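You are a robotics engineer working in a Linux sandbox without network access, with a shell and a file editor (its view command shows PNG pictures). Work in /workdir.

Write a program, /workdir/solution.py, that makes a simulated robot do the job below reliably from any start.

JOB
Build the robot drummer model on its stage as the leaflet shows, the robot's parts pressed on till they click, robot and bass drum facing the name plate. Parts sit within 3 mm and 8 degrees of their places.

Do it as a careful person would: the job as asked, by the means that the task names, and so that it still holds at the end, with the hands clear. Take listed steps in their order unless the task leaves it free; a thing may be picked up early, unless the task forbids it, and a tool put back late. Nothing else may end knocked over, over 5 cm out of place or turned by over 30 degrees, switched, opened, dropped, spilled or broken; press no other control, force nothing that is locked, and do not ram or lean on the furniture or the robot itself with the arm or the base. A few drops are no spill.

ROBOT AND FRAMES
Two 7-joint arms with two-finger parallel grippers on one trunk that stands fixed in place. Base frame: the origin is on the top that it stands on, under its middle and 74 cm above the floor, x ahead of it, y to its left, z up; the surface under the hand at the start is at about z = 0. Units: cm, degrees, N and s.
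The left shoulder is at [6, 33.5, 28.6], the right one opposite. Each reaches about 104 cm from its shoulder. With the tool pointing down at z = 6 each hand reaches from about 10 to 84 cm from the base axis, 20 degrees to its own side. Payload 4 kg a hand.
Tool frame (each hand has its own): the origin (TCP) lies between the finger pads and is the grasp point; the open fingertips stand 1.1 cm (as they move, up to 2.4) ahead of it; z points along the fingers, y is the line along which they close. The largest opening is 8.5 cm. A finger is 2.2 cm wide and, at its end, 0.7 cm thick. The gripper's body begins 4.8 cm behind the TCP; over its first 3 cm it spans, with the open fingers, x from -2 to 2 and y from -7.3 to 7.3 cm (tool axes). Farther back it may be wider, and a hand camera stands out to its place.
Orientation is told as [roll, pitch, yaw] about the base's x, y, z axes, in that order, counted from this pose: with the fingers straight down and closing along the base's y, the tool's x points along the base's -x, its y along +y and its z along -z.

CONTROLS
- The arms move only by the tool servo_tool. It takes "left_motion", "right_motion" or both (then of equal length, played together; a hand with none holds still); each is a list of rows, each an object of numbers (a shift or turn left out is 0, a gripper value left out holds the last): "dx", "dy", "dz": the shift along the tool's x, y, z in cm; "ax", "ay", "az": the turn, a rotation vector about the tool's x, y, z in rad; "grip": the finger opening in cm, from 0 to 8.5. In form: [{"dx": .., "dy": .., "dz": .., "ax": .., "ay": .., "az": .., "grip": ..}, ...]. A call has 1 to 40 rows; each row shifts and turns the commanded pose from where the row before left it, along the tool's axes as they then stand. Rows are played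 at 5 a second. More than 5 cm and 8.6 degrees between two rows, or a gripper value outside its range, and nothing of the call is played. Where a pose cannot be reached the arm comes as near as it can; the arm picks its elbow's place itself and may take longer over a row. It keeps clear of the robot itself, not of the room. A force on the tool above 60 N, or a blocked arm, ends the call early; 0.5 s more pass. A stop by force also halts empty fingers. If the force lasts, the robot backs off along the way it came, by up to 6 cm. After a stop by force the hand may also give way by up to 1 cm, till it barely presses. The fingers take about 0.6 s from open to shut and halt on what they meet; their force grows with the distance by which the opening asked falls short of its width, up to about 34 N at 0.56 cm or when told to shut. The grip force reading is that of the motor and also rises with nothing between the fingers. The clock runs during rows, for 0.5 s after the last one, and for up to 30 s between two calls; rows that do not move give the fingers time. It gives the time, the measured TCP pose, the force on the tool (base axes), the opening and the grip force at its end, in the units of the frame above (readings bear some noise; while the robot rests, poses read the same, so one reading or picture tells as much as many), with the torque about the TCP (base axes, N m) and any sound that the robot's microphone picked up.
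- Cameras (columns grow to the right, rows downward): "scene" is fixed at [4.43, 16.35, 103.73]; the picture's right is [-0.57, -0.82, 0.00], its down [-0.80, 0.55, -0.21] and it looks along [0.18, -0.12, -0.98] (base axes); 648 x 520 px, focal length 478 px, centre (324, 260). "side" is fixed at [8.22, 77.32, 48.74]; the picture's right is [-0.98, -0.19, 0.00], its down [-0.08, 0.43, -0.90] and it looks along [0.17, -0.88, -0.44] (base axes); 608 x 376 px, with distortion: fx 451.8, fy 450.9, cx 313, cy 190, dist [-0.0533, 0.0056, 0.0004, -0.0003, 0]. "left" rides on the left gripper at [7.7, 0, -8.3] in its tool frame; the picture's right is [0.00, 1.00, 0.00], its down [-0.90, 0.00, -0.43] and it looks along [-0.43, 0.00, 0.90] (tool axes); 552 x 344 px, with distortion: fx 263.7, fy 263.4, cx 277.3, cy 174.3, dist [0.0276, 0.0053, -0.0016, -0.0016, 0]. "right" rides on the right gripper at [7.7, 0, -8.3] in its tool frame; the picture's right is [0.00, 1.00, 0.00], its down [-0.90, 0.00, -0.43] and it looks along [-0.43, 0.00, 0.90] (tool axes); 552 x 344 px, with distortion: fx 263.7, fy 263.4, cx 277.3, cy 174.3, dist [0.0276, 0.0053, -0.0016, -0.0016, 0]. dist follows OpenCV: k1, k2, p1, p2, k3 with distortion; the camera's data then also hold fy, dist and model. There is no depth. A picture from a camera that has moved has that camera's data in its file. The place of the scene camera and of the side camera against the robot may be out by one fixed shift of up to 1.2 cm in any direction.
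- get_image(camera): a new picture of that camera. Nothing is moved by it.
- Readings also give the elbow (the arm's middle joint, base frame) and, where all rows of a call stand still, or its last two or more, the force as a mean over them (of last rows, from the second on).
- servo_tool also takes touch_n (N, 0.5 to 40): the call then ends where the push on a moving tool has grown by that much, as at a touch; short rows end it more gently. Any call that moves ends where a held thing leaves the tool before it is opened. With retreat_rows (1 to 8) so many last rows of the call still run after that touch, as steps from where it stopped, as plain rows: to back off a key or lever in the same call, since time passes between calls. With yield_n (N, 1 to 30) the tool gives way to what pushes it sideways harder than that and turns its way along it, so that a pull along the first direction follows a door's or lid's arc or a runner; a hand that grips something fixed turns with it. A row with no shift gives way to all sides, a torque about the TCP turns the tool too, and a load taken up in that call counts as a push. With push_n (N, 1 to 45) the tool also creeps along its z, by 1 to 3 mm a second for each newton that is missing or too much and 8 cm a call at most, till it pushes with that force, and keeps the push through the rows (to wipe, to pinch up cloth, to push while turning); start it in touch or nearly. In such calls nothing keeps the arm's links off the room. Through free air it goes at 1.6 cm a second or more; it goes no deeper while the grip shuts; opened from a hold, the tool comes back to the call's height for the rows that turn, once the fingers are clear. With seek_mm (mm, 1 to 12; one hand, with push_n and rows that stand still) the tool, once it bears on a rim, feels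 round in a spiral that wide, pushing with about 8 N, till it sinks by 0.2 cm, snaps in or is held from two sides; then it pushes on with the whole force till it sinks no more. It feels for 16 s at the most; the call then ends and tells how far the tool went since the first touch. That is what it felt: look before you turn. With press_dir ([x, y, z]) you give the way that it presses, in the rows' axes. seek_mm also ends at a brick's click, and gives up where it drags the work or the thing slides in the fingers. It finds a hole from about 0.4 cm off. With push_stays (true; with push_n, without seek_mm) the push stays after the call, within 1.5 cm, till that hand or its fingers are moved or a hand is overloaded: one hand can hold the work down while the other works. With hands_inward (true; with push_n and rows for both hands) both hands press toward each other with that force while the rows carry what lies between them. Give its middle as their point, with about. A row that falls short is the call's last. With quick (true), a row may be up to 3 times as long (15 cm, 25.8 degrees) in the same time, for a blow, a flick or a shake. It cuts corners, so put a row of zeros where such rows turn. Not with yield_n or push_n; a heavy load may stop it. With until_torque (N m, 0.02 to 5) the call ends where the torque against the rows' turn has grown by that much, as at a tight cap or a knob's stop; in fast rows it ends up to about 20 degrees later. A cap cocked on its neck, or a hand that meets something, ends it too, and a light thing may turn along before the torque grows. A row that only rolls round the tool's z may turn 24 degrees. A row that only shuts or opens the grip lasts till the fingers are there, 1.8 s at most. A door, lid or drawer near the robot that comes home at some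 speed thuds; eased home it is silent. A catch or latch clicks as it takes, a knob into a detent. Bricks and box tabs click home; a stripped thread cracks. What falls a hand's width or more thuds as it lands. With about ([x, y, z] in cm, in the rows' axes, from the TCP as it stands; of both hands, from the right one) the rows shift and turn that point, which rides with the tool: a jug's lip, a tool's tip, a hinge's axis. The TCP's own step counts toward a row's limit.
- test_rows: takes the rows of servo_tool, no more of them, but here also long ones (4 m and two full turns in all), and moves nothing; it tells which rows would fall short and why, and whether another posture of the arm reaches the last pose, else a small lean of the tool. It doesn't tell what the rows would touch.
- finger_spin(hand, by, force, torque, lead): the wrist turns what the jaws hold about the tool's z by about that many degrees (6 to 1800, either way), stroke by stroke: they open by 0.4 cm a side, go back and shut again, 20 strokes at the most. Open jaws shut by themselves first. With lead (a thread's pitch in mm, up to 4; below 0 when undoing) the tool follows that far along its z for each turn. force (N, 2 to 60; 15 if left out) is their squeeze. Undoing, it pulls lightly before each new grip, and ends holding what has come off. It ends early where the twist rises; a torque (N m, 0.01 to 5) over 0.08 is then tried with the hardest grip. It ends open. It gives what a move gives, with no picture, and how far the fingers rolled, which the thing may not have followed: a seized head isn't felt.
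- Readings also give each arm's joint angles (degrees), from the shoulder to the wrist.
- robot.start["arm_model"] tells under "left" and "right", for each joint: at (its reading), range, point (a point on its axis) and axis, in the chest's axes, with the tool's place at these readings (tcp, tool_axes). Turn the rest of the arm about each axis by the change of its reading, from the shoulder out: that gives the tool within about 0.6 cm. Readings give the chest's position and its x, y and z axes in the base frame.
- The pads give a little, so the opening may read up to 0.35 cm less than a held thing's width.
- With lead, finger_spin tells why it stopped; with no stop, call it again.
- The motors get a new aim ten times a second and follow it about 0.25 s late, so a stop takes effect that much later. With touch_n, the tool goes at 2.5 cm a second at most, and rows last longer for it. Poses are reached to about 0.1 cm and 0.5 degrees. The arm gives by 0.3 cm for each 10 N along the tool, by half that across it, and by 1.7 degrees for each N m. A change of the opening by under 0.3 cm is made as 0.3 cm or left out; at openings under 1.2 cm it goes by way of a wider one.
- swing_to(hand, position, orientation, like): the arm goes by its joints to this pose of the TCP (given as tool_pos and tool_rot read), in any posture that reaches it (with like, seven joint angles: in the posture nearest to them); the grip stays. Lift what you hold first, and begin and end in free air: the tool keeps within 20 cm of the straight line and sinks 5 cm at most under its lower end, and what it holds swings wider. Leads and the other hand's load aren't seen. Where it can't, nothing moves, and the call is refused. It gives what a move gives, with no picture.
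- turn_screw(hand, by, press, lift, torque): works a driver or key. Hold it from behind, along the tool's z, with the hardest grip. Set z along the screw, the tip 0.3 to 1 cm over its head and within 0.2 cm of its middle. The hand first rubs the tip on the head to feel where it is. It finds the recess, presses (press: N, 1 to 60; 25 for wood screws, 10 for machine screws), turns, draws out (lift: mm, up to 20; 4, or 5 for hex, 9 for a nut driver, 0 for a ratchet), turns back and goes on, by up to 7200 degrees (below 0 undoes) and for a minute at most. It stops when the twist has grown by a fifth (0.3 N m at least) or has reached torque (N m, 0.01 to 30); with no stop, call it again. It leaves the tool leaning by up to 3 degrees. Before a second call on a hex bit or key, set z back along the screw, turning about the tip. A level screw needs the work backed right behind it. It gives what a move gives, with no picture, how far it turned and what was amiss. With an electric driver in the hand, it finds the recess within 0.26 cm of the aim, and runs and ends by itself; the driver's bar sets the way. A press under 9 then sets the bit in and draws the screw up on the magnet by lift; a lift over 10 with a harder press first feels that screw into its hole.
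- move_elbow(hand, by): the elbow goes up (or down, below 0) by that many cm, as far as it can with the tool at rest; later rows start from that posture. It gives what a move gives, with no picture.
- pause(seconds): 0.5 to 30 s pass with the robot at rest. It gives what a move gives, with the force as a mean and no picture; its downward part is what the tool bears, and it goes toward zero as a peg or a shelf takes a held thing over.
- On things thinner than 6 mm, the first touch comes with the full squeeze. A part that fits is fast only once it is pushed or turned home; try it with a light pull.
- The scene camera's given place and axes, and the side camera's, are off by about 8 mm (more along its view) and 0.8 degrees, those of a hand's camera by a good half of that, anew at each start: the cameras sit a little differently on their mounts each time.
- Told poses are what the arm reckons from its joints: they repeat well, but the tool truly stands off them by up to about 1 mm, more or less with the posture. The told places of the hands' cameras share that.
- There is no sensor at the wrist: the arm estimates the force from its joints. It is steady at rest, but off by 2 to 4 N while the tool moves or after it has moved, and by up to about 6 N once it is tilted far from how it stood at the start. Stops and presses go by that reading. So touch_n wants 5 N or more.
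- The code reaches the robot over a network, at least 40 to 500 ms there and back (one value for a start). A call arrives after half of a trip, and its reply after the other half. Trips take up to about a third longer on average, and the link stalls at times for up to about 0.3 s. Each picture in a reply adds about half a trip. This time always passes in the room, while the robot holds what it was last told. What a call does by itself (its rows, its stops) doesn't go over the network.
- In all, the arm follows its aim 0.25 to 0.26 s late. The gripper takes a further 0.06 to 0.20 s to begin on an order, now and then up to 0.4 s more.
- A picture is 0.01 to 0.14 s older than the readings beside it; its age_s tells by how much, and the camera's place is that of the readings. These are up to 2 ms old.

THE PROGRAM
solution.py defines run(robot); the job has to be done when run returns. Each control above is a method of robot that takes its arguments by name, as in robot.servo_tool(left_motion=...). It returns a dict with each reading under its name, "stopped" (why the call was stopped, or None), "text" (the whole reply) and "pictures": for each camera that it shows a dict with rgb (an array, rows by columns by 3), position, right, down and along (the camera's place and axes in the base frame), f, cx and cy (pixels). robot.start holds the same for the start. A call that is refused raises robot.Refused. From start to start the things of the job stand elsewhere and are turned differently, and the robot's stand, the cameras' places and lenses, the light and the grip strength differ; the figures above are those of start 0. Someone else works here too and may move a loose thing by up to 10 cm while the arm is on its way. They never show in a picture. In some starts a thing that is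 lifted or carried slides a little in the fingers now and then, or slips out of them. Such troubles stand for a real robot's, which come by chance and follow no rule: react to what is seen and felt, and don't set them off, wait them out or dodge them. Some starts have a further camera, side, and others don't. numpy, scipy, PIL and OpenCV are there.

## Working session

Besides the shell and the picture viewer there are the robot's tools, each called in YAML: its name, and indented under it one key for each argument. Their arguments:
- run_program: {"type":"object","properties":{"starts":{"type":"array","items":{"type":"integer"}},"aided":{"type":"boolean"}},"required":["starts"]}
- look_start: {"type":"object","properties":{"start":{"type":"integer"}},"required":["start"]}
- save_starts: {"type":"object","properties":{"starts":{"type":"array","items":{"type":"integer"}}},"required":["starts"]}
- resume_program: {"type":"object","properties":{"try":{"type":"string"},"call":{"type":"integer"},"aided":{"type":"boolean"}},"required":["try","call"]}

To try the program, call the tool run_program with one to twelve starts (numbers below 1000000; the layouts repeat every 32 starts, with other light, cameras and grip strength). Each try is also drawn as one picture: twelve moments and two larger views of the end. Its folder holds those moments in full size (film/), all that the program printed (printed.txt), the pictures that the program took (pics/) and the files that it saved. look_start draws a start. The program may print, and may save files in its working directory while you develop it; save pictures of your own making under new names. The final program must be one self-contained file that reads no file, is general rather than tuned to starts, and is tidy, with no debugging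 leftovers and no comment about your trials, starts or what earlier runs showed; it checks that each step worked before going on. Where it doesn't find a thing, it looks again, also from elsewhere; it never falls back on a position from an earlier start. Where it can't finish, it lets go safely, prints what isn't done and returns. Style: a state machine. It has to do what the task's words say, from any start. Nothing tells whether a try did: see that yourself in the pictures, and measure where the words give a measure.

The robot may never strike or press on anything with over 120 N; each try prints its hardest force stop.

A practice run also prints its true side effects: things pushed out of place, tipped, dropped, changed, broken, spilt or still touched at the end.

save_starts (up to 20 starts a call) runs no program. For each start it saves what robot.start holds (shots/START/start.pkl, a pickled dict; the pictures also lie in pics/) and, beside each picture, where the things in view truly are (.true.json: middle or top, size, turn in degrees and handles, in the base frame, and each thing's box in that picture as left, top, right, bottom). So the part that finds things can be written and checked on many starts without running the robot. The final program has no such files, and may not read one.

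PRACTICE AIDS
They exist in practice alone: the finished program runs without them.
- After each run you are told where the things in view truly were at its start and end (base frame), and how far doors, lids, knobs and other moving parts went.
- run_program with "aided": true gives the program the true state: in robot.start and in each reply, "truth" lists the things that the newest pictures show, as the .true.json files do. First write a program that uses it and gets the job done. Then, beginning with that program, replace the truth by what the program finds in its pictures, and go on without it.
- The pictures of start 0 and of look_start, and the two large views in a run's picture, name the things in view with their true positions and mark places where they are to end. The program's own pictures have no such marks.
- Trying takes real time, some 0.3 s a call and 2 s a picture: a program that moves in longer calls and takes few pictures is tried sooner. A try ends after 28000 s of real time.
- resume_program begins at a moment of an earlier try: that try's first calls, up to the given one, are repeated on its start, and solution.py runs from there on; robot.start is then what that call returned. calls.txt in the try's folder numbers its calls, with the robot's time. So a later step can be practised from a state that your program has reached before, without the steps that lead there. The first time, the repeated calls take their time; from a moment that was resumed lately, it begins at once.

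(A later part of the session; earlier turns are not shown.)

```bash
cd /workdir && wc -l dev/src/*.py && cat dev/src/10_base.py dev/src/40_motion.py
```

```text
  263 dev/src/10_base.py
   35 dev/src/20_models.py
   91 dev/src/21_parts.py
  136 dev/src/22_kit.py
  184 dev/src/30_vision.py
  132 dev/src/35_search.py
  364 dev/src/40_motion.py
  276 dev/src/50_scene.py
  106 dev/src/60_plans.py
  271 dev/src/70_builder.py
 1858 total
"""Builds the robot drummer model on its stage.

The hand cameras find the parts by fitting solid models of them to the pictures. A state machine takes
the parts in the leaflet's order: it picks each up, passes it to the other hand if it lies awkwardly,
lines it up over its peg, seats it and checks the result. Units are cm, N and s; poses are 4 x 4 matrices.
"""
import contextlib
import enum
import functools
import itertools

import cv2
import numpy as np
from scipy import ndimage
from scipy.spatial import ConvexHull
from scipy.spatial.transform import Rotation

# ---------------------------------------------------------------------------------------------- poses

EYE = np.eye(4)
X, Y, Z = np.eye(3)
inverse = np.linalg.inv


class Setback(Exception):
    """A step did not come off as planned."""


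def length(vectors):
    return np.linalg.norm(vectors, axis=-1)


def unit(vectors):
    return np.asarray(vectors, float) / np.maximum(length(vectors), 1e-9)[..., None]


def pose(position=(0, 0, 0), rotation=np.eye(3)):
    """A pose, or a stack of poses, from positions and rotation matrices."""
    result = np.zeros(np.broadcast_shapes(np.shape(position)[:-1], np.shape(rotation)[:-2]) + (4, 4))
    result[..., :3, :3], result[..., :3, 3], result[..., 3, 3] = rotation, position, 1
    return result


def shift(x=0, y=0, z=0):
    return pose((x, y, z))


def spin(vectors):
    """Rotation matrices for rotation vectors in radians."""
    return Rotation.from_rotvec(np.reshape(vectors, (-1, 3))).as_matrix().reshape(np.shape(vectors) + (3,))


def turn(axis, degrees):
    return pose(rotation=spin(np.multiply.outer(np.radians(degrees), axis)))


def from_motion(motion):
    """The pose for a shift and a rotation vector, six numbers in all."""
    return pose(motion[..., :3], spin(motion[..., 3:]))


def to_motion(frame):
    return np.concatenate([frame[..., :3, 3], Rotation.from_matrix(frame[..., :3, :3]).as_rotvec()], -1)


def axes(z, x_hint):
    """The rotation with this z axis whose x axis is nearest to the hint."""
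    z = unit(z)
    y = unit(np.cross(z, x_hint))
    return np.stack(np.broadcast_arrays(np.cross(y, z), y, z), -1)


def carry(frames, points):
    """The points (n x 3) as moved by a pose or by each pose of a stack."""
    return points @ np.swapaxes(frames[..., :3, :3], -1, -2) + frames[..., None, :3, 3]


def angle(a, b):
    """Degrees between unit vectors."""
    return np.degrees(np.arccos(np.clip(np.sum(a * b, -1), -1, 1)))


def all_round(count):
    """Evenly spread directions."""
    z = (2 * np.arange(count) + 1) / count - 1
    azimuth = np.arange(count) * np.pi * (3 - 5 ** 0.5)
    return np.c_[np.sqrt(1 - z * z) * np.cos(azimuth), np.sqrt(1 - z * z) * np.sin(azimuth), z]


# --------------------------------------------------------------------------------------------- solids

GREEN, BROWN, BLUE, RED, YELLOW, CREAM, GREY, DARK, STEEL, SHINE, PANEL = range(11)
PIXEL = 1 / 264  # about the angle that a hand camera's pixel spans
SIGHT_LINES = all_round(200)
CUBE_TURNS = pose(rotation=Rotation.create_group('O').as_matrix())


class Piece:
    """A convex solid of one colour: the hull of its points, and a coarser hull for distances and rays."""

    def __init__(self, colour, points, corners=None):
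        self.colour = colour
        self.points = np.asarray(points, float)
        self.corners = self.points if corners is None else np.asarray(corners, float)
        normals = unit(np.unique(ConvexHull(self.corners).equations[:, :3].round(4) + 0.0, axis=0))
        self.planes = np.c_[normals, -(self.points @ normals.T).max(0)]
        self.face_axes = axes(-normals, (0.6, 0.64, 0.48))


def block(colour, x, y, z, rounding=0.0, place=EYE):
    """A box between the given bounds."""
    corners = np.array(list(itertools.product(x, y, z)), float)
    points = corners
    if rounding:
        bulge = unit([c for c in itertools.product(range(4), repeat=3) if sum(c) == 3]) - 1
        points = (corners[:, None] + np.sign(corners - corners.mean(0))[:, None] * rounding * bulge).reshape(-1, 3)
    return Piece(colour, carry(place, points), carry(place, corners))


def rod(colour, start, end, radius, end_radius=None):
    """A cylinder or a cone between two points."""
    a = np.arange(36) * np.pi / 18
    ring = np.c_[np.cos(a), np.sin(a)] @ axes(np.subtract(end, start), (0.6, 0.64, 0.48))[:, :2].T
    points = np.vstack([start + radius * ring, end + (end_radius or radius) * ring])
    return Piece(colour, points, points[::3])


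def disc(colour, radius, z, top_radius=None, at=(0, 0)):
    """An upright cylinder or cone between two heights."""
    return rod(colour, (*at, z[0]), (*at, z[1]), radius, top_radius)


def mirrored(*pieces, flip=(-1, 1, 1)):
    return [*pieces, *(Piece(p.colour, p.points * flip, p.corners * flip) for p in pieces)]


class Shape:
    """A union of pieces."""

    def __init__(self, *pieces):
        self.pieces = pieces
        self.colours = np.array([p.colour for p in pieces])
        self.planes = np.vstack([p.planes for p in pieces]).astype(np.float32)
        bounds = np.cumsum([0] + [len(p.planes) for p in pieces])
        self.spans = [slice(a, b) for a, b in zip(bounds, bounds[1:])]
        self.corners = np.vstack([p.corners for p in pieces])
        self.centre = (self.corners.min(0) + self.corners.max(0)) / 2
        self.radius = length(self.corners - self.centre).max()

    def distances(self, points):
        """The least distance from each piece to each point (pieces x points), below zero inside."""
        heights = self.planes[:, :3] @ np.float32(points).reshape(-1, 3).T
        heights += self.planes[:, 3:]
        return np.array([heights[span].max(0) for span in self.spans])

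    def distance(self, points):
        flat = points.reshape(-1, 3)
        chunks = [self.distances(flat[i:i + 4000]).min(0) for i in range(0, max(len(flat), 1), 4000)]
        return np.concatenate(chunks).reshape(points.shape[:-1])

    def hits(self, origins, rays, margin=0.0):
        """How far along each ray each piece, grown by the margin, begins (pieces x rays); inf for a miss."""
        heights = self.planes[:, :3] @ np.float32(origins).reshape(-1, 3).T + self.planes[:, 3:] - margin
        slopes = self.planes[:, :3] @ np.float32(rays).T + 1e-9
        reach = -heights / slopes
        ins, outs = np.where(slopes < 0, reach, -np.inf), np.where(slopes < 0, np.inf, reach)
        enter = np.array([ins[span].max(0) for span in self.spans])
        leave = np.array([outs[span].min(0) for span in self.spans])
        return np.where((enter < leave) & (enter > 0), enter, np.inf)

    def contour(self, eye):
        """Points on the edges that an eye sees: places, outward normals, their pieces and the colours beside them."""
        points, tangents, owners = [np.zeros((0, 3))], [np.zeros((0, 3))], [np.zeros(0, int)]
        for index, piece in enumerate(self.pieces):
            heights = piece.planes @ np.r_[eye, 1]
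            if heights.max() < 0.5:
                continue
            local = (piece.points - eye) @ piece.face_axes[heights.argmax()]
            ring = piece.points[cv2.convexHull(np.float32(local[:, :2] / local[:, 2:]), returnPoints=False)[:, 0]]
            sides = np.roll(ring, -1, 0) - ring
            sight = ring + sides / 2 - eye
            spans = length(np.cross(sides, sight)) / length(sight) ** 2 / PIXEL
            ends = np.cumsum(spans)
            marks = np.arange(1.3, ends[-1], max(2.5, ends[-1] / 240))
            side = np.searchsorted(ends, marks)
            points.append(ring[side] + sides[side] * (1 - (ends[side] - marks) / spans[side])[:, None])
            tangents.append(sides[side])
            owners.append(np.full(len(side), index))
        points, tangents, owners = (np.concatenate(values) for values in (points, tangents, owners))
        reach, rays = length(points - eye), unit(points - eye)
        normals = unit(np.cross(tangents, rays))
        front, beside = (self.hits(eye, rays + pixels * PIXEL * normals) for pixels in (0, 1.5))
        front[owners, np.arange(len(owners))] = beside[owners, np.arange(len(owners))] = np.inf
        outside = np.where(np.isfinite(beside.min(0)), self.colours[beside.argmin(0)], -1)
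        keep = (front.min(0) > reach - 0.06) & (self.colours[owners] != outside)
        return points[keep], normals[keep], owners[keep], outside[keep]

    def sketches(self):
        """For each of the lines of sight: short strokes along the contour, as pairs of points, and its length."""
        strokes, lengths = [], []
        for line in SIGHT_LINES:
            points, normals = self.contour(self.centre + 25 * line)[:2]
            chosen = np.int32(np.arange(48) * 0.618034 % 1 * len(points))
            strokes.append(np.stack([points[chosen], points[chosen] + 0.2 * np.cross(normals[chosen], line)], 1))
            lengths.append(len(points) * 2.5 * PIXEL * 25)
        return np.float32(strokes), np.float32(lengths)

    def skin(self):
        """Points spread evenly over the outside: places, normals, piece numbers and the area of each."""
        hulls = [ConvexHull(p.points) for p in self.pieces]
        faces = np.vstack([h.points[h.simplices] for h in hulls])
        normals = np.vstack([h.equations[:, :3] for h in hulls])
        owners = np.repeat(np.arange(len(hulls)), [len(h.simplices) for h in hulls])
        areas = np.cumsum(length(np.cross(faces[:, 1] - faces[:, 0], faces[:, 2] - faces[:, 0])) / 2)
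        count = 3000
        chosen = np.searchsorted(areas, (np.arange(count) + 0.5) * areas[-1] / count)
        points = np.einsum('ij,ijk->ik', np.random.default_rng(0).dirichlet(np.ones(3), count), faces[chosen])
        lifted = points + 0.06 * normals[chosen]
        outside = np.flatnonzero((self.distance(lifted) > 0) & (self.hits(lifted, -normals[chosen]).argmin(0) == owners[chosen]))
        kept, apart = [outside[0]], np.inf
        while len(kept) < 260:
            apart = np.minimum(apart, length(points[outside] - points[kept[-1]]))
            kept.append(outside[apart.argmax()])
        return points[kept], normals[chosen[kept]], owners[chosen[kept]], areas[-1] * len(outside) / count / len(kept)

    def exposure(self):
        """The area that each point of the skin shows to each of the lines of sight."""
        points, normals, _, area = self.skin
        return np.float32([area * np.maximum(normals @ line, 0) * (self.hits(points + 20 * line, -line[None]).min(0) > 19.9)
                           for line in SIGHT_LINES])

    def probes(self):
        """The points that stand for the shape in checks for collisions."""
        tips = [p.points[np.unique((p.points @ all_round(14).T).argmax(0))] for p in self.pieces]
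        tips = np.vstack(tips)
        return np.vstack([self.skin[0][:140], tips[self.distance(tips) > -0.05]]).astype(np.float32)

    def tips(self):
        """The outermost points."""
        points = np.vstack([p.points for p in self.pieces])
        return np.float32(points[np.unique((points @ all_round(70).T).argmax(0))])

    def gap(self, other, frames):
        """The room between this shape and another at each of its poses in this shape's frame."""
        gaps = self.distance(carry(frames, other.centre[None]))[:, 0] - other.radius
        near = gaps < 3
        if near.any():
            gaps[near] = self.distance(carry(np.float32(frames[near]), other.probes)).min(1)
        return gaps


def gap_between(shape, frames, other, other_frames):
    """The room between two shapes; the finer one is probed against the coarser one."""
    if shape.radius < other.radius:
        return other.gap(shape, inverse(other_frames) @ frames)
    return shape.gap(other, inverse(frames) @ other_frames)


# ----------------------------------------------------------------------------------------------- arms

TOOL_DOWN = np.diag([-1.0, 1.0, -1.0])
JOINT_SIGNS = {'left': (-1, 1, 1, 1, 1, 1, 1), 'right': (1, 1, -1, 1, -1, 1, -1)}
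JOINT_LOW = np.array([-120, -45, -90, 25, -150, 14, -164])
JOINT_HIGH = np.array([120, 110, 90, 141, 150, 111, 164])
LINK_RADIUS = 4.8
BACK = shift(z=-5.5)  # from where the fingers close to where they wait
LIFT = shift(z=3.5)


def cheapest(costs, count):
    """The indices of the lowest few costs that are finite."""
    order = np.argsort(costs)[:count]
    return order[np.isfinite(costs[order])]


def directions(bearings):
    """Unit vectors for rows that begin with an azimuth and an elevation."""
    return (turn(Z, bearings[:, 0]) @ turn(Y, -bearings[:, 1]))[:, :3, 0]


def glide(start, end, long_way=False):
    """Poses one row apart along the straight line to the end; the tool may roll round the long way."""
    lean = unit(np.cross(start[:3, 2], end[:3, 2])) * np.radians(angle(start[:3, 2], end[:3, 2]))
    rest = (spin(lean) @ start[:3, :3]).T @ end[:3, :3]
    roll = np.arctan2(rest[1, 0], rest[0, 0])
    roll -= long_way * np.copysign(2 * np.pi, roll)
    way = end[:3, 3] - start[:3, 3]
    rows = int(max(length(way) / 3.5, np.degrees(np.hypot(length(lean), roll)) / 8)) + 1
    shares = np.arange(1, rows + 1)[:, None] / rows
    return pose(start[:3, 3] + shares * way, spin(shares * lean) @ start[:3, :3] @ spin(shares * roll * Z))


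class Hand:
    """One arm: its geometry, its readings and its moves."""

    def __init__(self, cell, name):
        self.cell, self.name = cell, name
        model = cell.robot.start['arm_model'][name]
        points = np.array([*model['point'], model['tcp']]) + cell.robot.start['chest position']
        self.shoulder = np.array([*points[0, :2], points[1, 2]])
        self.upper_arm, self.forearm, self.wrist = length(points[[3, 5, 7]] - points[[1, 3, 5]])
        self.side = np.sign(self.shoulder[1])
        self.aim = self.tool
        self.camera = inverse(self.tool) @ camera_pose(cell.robot.start['pictures'][name])
        self.mount = EYE
        self.tint = np.zeros(2)
        self.load = None
        self.first_hold = EYE
        self.trail = []  # the way back from where it stands

    def read(self, key):
        return np.array(self.cell.reading[f'{self.name}_{key}'], float)

    @property
    def tool(self):
        return pose(self.read('tool_pos'), Rotation.from_euler('xyz', self.read('tool_rot'), True).as_matrix() @ TOOL_DOWN)

    @property
    def width(self):
        return float(self.read('width'))

    @property
    def hold(self):
        """The pose of the load in the tool's frame."""
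        return inverse(self.tool) @ self.load.pose

    @property
< truncated lines 345-368 >
... to get to each pose."""
        joints = self.posture(np.concatenate([self.aim[None], tools]))[0]
        return np.abs(joints[1:] - joints[0]).max(1) / 40 + length(tools[:, :3, 3] - self.aim[:3, 3]) / 20

    def links(self, tools):
        """Centres of the balls that stand for the arm's links."""
        elbows = self.posture(tools)[1]
        wrists, flanges = (tools[:, :3, 3] - back * tools[:, :3, 2] for back in (self.wrist, 18))
        lines = (((self.shoulder + elbows) / 2, elbows, 5), (elbows, wrists, 7), (wrists, flanges, 3))
        return np.concatenate([np.linspace(a, b, count, axis=1) for a, b, count in lines], 1)

    def take(self, part):
        self.load = part
        self.first_hold = self.hold

    def model(self, frame):
        """The load as it is to be fitted from this pose on: it can slide and swing between the pads, but not across them."""
        guess = Guess(self.tool, (0.4, 0.1, 0.4), (1.2, 8, 1.2), start=frame @ inverse(self.first_hold))
        return self.load.shape, guess, self.first_hold

    def picture(self):
        data = self.cell.robot.get_image(camera=self.name)['pictures'][self.name]
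        other = self.other
        wrist, flange = carry(other.tool, -np.outer((self.wrist, 15), Z))
        joints = (other.shoulder, other.read('elbow'), wrist, flange)
        arm = Shape(*(rod(GREY, a, b, LINK_RADIUS) for a, b in zip(joints, joints[1:])))
        return Picture(self, data, [(gripper(self.width), self.tool), (gripper(other.width), other.tool), (arm, EYE)])

    def servo(self, path, grip=None, still=0, **options):
        """Plays the poses as rows and keeps track of the commanded pose. Returns why it stopped, if it did."""
        path = np.array([self.aim, *path])
        motions = to_motion(inverse(path[:-1]) @ path[1:]).tolist() if len(path) > 1 else []
        rows = [dict(zip(('dx', 'dy', 'dz', 'ax', 'ay', 'az'), motion)) for motion in motions]
        rows += [{} for _ in range(still)]
        if grip is not None:
            rows[0]['grip'] = float(np.clip(grip, 0, OPEN))
        stopped = self.cell.call('servo_tool', **{f'{self.name}_motion': rows}, **options)
        astray = to_motion(inverse(path[-1]) @ self.tool)
        lost_track = stopped or 'push_n' in options or length(astray[:3]) > 0.17 or length(astray[3:]) > 0.015
        self.aim = self.tool if lost_track else path[-1]
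        return stopped

    def grip(self, width):
        self.servo([], grip=width, still=1)

    def slide(self, end, step=1.5, **options):
        """A short, straight and slow move."""
        motion = to_motion(inverse(self.aim) @ end)
        rows = int(max(length(motion[:3]) / step, length(motion[3:]) / 0.07)) + 1
        return self.servo(self.aim @ from_motion(np.arange(1, rows + 1)[:, None] / rows * motion), **options)

    def push(self, force):
        """Presses straight down with this force for a second."""
        self.servo([], still=5, push_n=force, press_dir=(-self.tool[2, :3]).tolist())

    def swing(self, tool):
        """Goes by the joints to a pose in the elbow-up posture."""
        orientation = Rotation.from_matrix(tool[:3, :3] @ TOOL_DOWN).as_euler('xyz', True)
        like = self.posture(tool[None])[0][0] * JOINT_SIGNS[self.name]
        try:
            stopped = self.cell.call('swing_to', hand=self.name, position=tool[:3, 3].tolist(),
                                     orientation=orientation.tolist(), like=like.tolist())
        except self.cell.robot.Refused:
            return False
        self.aim = self.tool
        return not stopped

    def raise_elbow(self):
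        """Brings the arm back to the posture that the plans count on."""
        joints, elbow = (values[0] for values in self.posture(self.aim[None]))
        if length(self.read('elbow') - elbow) > 9:
            self.cell.call('move_elbow', hand=self.name, by=float(elbow[2] - self.read('elbow')[2]) + 1)
            self.aim = self.tool
        if np.abs(self.read('joint angles') * JOINT_SIGNS[self.name] - joints).max() > 75 and self.aim[2, 3] > 13:
            self.swing(self.aim)

    def travel(self, path, grip=None):
        """Follows a planned path in legs, mending the posture between them."""
        self.trail = [*path[-4::-3], self.aim] if len(path) > 3 else self.trail
        legs = np.array_split(path, int(np.ceil(len(path) / 20)))
        for leg in legs:
            for _ in range(3):
                stopped = self.servo(leg, grip=grip, still=2 * (leg is legs[-1]))
                if stopped and any(word in stopped for word in ('force', 'blocked', 'left the')):
                    raise Setback(f'the {self.name} arm was stopped: {stopped}')
                self.raise_elbow()
                astray = length(leg[:, :3, 3] - self.aim[:3, 3]) + 20 * length(to_motion(inverse(self.aim) @ leg)[:, 3:])
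                if astray[-1] < 1.5:
                    break
                ahead = leg[min(astray.argmin() + 1, len(leg) - 1):]
                leg = np.concatenate([glide(self.aim, ahead[0]), ahead[1:]])[:38]
            else:
                raise Setback(f'the {self.name} arm fell short of its path')


class Cell:
    """The robot, what is known of the things around it, and paths that keep clear of them."""

    def __init__(self, robot):
        self.robot, self.reading = robot, robot.start
        self.hands = [Hand(self, 'left'), Hand(self, 'right')]
        self.things = []
        self.sounds = ''
        self.random = np.random.default_rng(0)

    @property
    def free_hands(self):
        return [hand for hand in self.hands if not hand.load]

    def call(self, control, **arguments):
        holds = {hand: hand.hold for hand in self.hands if hand.load}
        self.reading = getattr(self.robot, control)(**arguments)
        self.sounds += str(self.reading.get('heard') or '')
        for hand, hold in holds.items():
            hand.load.pose = hand.tool @ hold
        return self.reading['stopped']

    def pictures(self, hand):
        """A picture from each hand, this one's last."""
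        return [hand.other.picture(), hand.picture()]

    def solids(self, skip=()):
        return [(thing.shape, thing.pose) for thing in self.things if thing.pose is not None and thing not in skip]

    def clearance(self, hand, tools, width, load=None, skip=()):
        """The least room between a hand with its arm and the things, at each tool pose. load is a shape and its hold."""
        room = np.full(len(tools), -np.inf)
        alive = np.flatnonzero(hand.leeway(tools) > -4)
        room[alive] = np.inf
        for thing in self.things:
            alive = alive[room[alive] > -0.5]
            if thing.pose is None or thing in skip or not len(alive):
                continue
            gaps = [gap_between(gripper(width), tools[alive], thing.shape, thing.pose)]
            if load:
                gaps.append(gap_between(load[0], tools[alive] @ load[1], thing.shape, thing.pose))
            room[alive] = np.minimum(room[alive], np.min(gaps, 0) - thing.berth)
        alive = alive[room[alive] > -0.5]
        if len(alive):
            links = hand.links(tools[alive])
            for thing in self.things:
                if thing.pose is not None and thing not in skip:
                    gaps = thing.shape.distance(carry(inverse(thing.pose), links)).min(1) - LINK_RADIUS - thing.berth
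                    room[alive] = np.minimum(room[alive], gaps)
        return room

    @staticmethod
    def elbow_room(hand, tools, width, other_tool):
        """The least room between the two arms at each tool pose of one of them."""
        links, other_links = hand.links(tools), hand.other.links(other_tool[None])[0]
        mine, theirs = gripper(width), gripper(hand.other.width)
        return np.min([length(links[:, :, None] - other_links).min((1, 2)) - 2 * LINK_RADIUS - 2,
                       mine.distance(carry(inverse(tools), other_links)).min(1) - LINK_RADIUS - 1,
                       theirs.distance(carry(inverse(other_tool), links)).min(1) - LINK_RADIUS - 1,
                       theirs.gap(mine, inverse(other_tool) @ tools)], 0)

    def detours(self, hand, start, end):
        """Lists of poses to pass through, the plainest first."""
        def raised(tool, height):
            return shift(z=max(height - tool[2, 3], 0)) @ tool

        if length(end[:3, 3] - start[:3, 3]) < 10:
            yield []
        for height in (8, 12, 16, 20, 24)[0 if hand.load else 2:]:
            yield [raised(start, height), raised(end, height)]
        for count in range(1, len(hand.trail) + 1):
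            yield [*hand.trail[:count], raised(hand.trail[count - 1], 20), raised(end, 20)]
        for _ in range(150):
            height = self.random.uniform(12, 26)
            place = (self.random.uniform(22, 44), hand.side * self.random.uniform(-5, 40), height + 2)
            direction = self.random.dirichlet((0.5, 0.5, 0.5)) @ (-Z, start[:3, 2], end[:3, 2])
            via = pose(place, axes(direction, self.random.normal(size=3)))
            steps = [shift(z=-6), pose(self.random.normal((0, 0, -3), 6)), EYE]
            first, last = (tool @ steps[self.random.integers(3)] for tool in (start, end))
            yield [first, raised(first, height), via, raised(last, height), last]

    def path(self, hand, end, width, mind_other=True):
        """Poses that lead the hand to the end without touching anything, or None."""
        def room(tools):
            gaps = self.clearance(hand, tools, width, hand.load and (hand.load.shape, hand.hold), [hand.load])
            return np.minimum(gaps, self.elbow_room(hand, tools, width, hand.other.aim)) if mind_other else gaps

        start = hand.aim
        start_room, end_room = room(np.array([start, end]))
        if end_room < 0:
            return None
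        least_leeway = min(hand.leeway(start[None])[0] - 1, 0)
        for detour in self.detours(hand, start, end):
            path = start[None]
            for stop in [*detour, end]:
                if np.allclose(stop, path[-1], atol=1e-3):
                    continue
                legs = [glide(path[-1], stop, long_way) for long_way in (False, True)]
                legs = [leg for leg in legs if hand.leeway(leg).min() > least_leeway]
                if not legs:
                    break
                path = np.concatenate([path, legs[0]])
            else:
                wanted = [have + 0.1 * np.maximum(length(path[:, :3, 3] - tool[:3, 3]) - 6, 0)
                          for have, tool in ((start_room, start), (end_room, end))]
                if (room(path) >= np.minimum(1.7, np.min(wanted, 0)) - 0.2).all():
                    return path[1:] if len(path) > 1 else path
        return None

    def park(self, hand, cost):
        """Takes a hand to the parking place that is nearest and has the least cost. Returns whether it could."""
        places = np.array(list(itertools.product((24, 32, 40), hand.side * np.array([14, 26, 38, 50, 62]), [24])))
        parks = (pose(places, TOOL_DOWN)[:, None] @ turn(Z, np.array([10, 90, 170, 260]))).reshape(-1, 4, 4)
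        parks = parks[(self.clearance(hand, parks, OPEN) > 2) & (hand.leeway(parks) > 3)]
        for index in np.argsort(hand.effort(parks) + [cost(park) for park in parks])[:6]:
            path = self.path(hand, parks[index], hand.width)
            if path is not None:
                hand.travel(path)
                return True
        return False

    def make_way(self, hand, tools):
        """Gets the other hand clear of this hand at all these tool poses. Returns whether it could."""
        return (self.elbow_room(hand, tools, OPEN, hand.other.aim).min() > 1.8
                or self.park(hand.other, lambda park: -5 * min(self.elbow_room(hand, tools[::-2], OPEN, park).min(), 5)))

    def try_to_go(self, hand, end, width=None):
        """Takes a hand through free air, getting the other out of the way if it has to. Returns whether there was a way."""
        widest = hand.width if width is None else max(width, hand.width)
        if not hand.other.load:
            path = self.path(hand, end, widest, mind_other=False)
            if path is None or not self.make_way(hand, path):
                return False
        path = self.path(hand, end, widest)
        if path is not None:
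            hand.travel(path, width)
        return path is not None

    def withdraw(self, hand):
        """Backs a hand away from whatever it is close to."""
        def room(tools):
            gaps = self.clearance(hand, tools, hand.width, hand.load and (hand.load.shape, hand.hold), [hand.load])
            return np.minimum(gaps, self.elbow_room(hand, tools, hand.width, hand.other.aim))

        hand.aim = hand.tool
        if room(hand.aim[None])[0] < 1.5:
            ways = np.array([hand.aim @ shift(z=-5), shift(z=4) @ hand.aim][::-1 if hand.load else 1])
            hand.slide(ways[int(np.diff(room(ways))[0] > 2)], step=1)

    def aim_camera(self, hands, target, bearings, costs):
        """Points a hand's camera at the target from a cheap bearing (azimuth, elevation, distance). Returns the hand or None."""
        lines = directions(bearings)
        cameras = pose(target + bearings[:, 2:] * lines, axes(-lines, np.cross(lines, Z)))[:, None] @ turn(Z, range(0, 360, 45))
        choices = []
        for hand in hands:
            tools = cameras.reshape(-1, 4, 4) @ inverse(hand.camera)
            cost = np.repeat(costs, cameras.shape[1]) + 0.5 * hand.effort(tools) + (angle(tools[:, :3, 2], -Z) / 50) ** 2
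            order = cheapest(np.where(hand.leeway(tools) > 6, cost, np.inf), 400)
            order = order[self.clearance(hand, tools[order], OPEN) > 1.5]
            if hand.other.load and len(order):
                stands = (hand.other.aim, inverse(LIFT) @ hand.other.aim, inverse(LIFT) @ hand.other.aim @ BACK)
                room = np.min([self.elbow_room(hand, tools[order], OPEN, stand) for stand in stands], 0)
                order = order[cheapest(np.where(room > 2.2, cost[order] + 6 / np.maximum(room, 1), np.inf), 20)]
            choices += [(cost[index], hand, tools[index]) for index in order[:12:3]]
        for _, hand, tool in sorted(choices, key=lambda choice: choice[0]):
            if self.try_to_go(hand, tool, OPEN):
                return hand
        return None

    def look(self, hands, target, azimuth, elevation=45, distance=18, skip=()):
        """A picture of the target, from as near to the given bearing as one of the hands can get, or None."""
        changes = np.array(list(itertools.product((0, -20, 20, -45, 45), (0, 12, 25, 40), (0, 4, 9))))
        changes = changes[changes[:, 1] + elevation < 90]
        bearings = changes + (azimuth, elevation, distance)
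        hidden = blocked(target, target + bearings[:, 2:] * directions(bearings), self.solids(skip))
        hand = self.aim_camera(hands, target, bearings, np.abs(changes) @ (0.06, 0.1, 0.3) + 4 * hidden)
        return hand and hand.picture()
```

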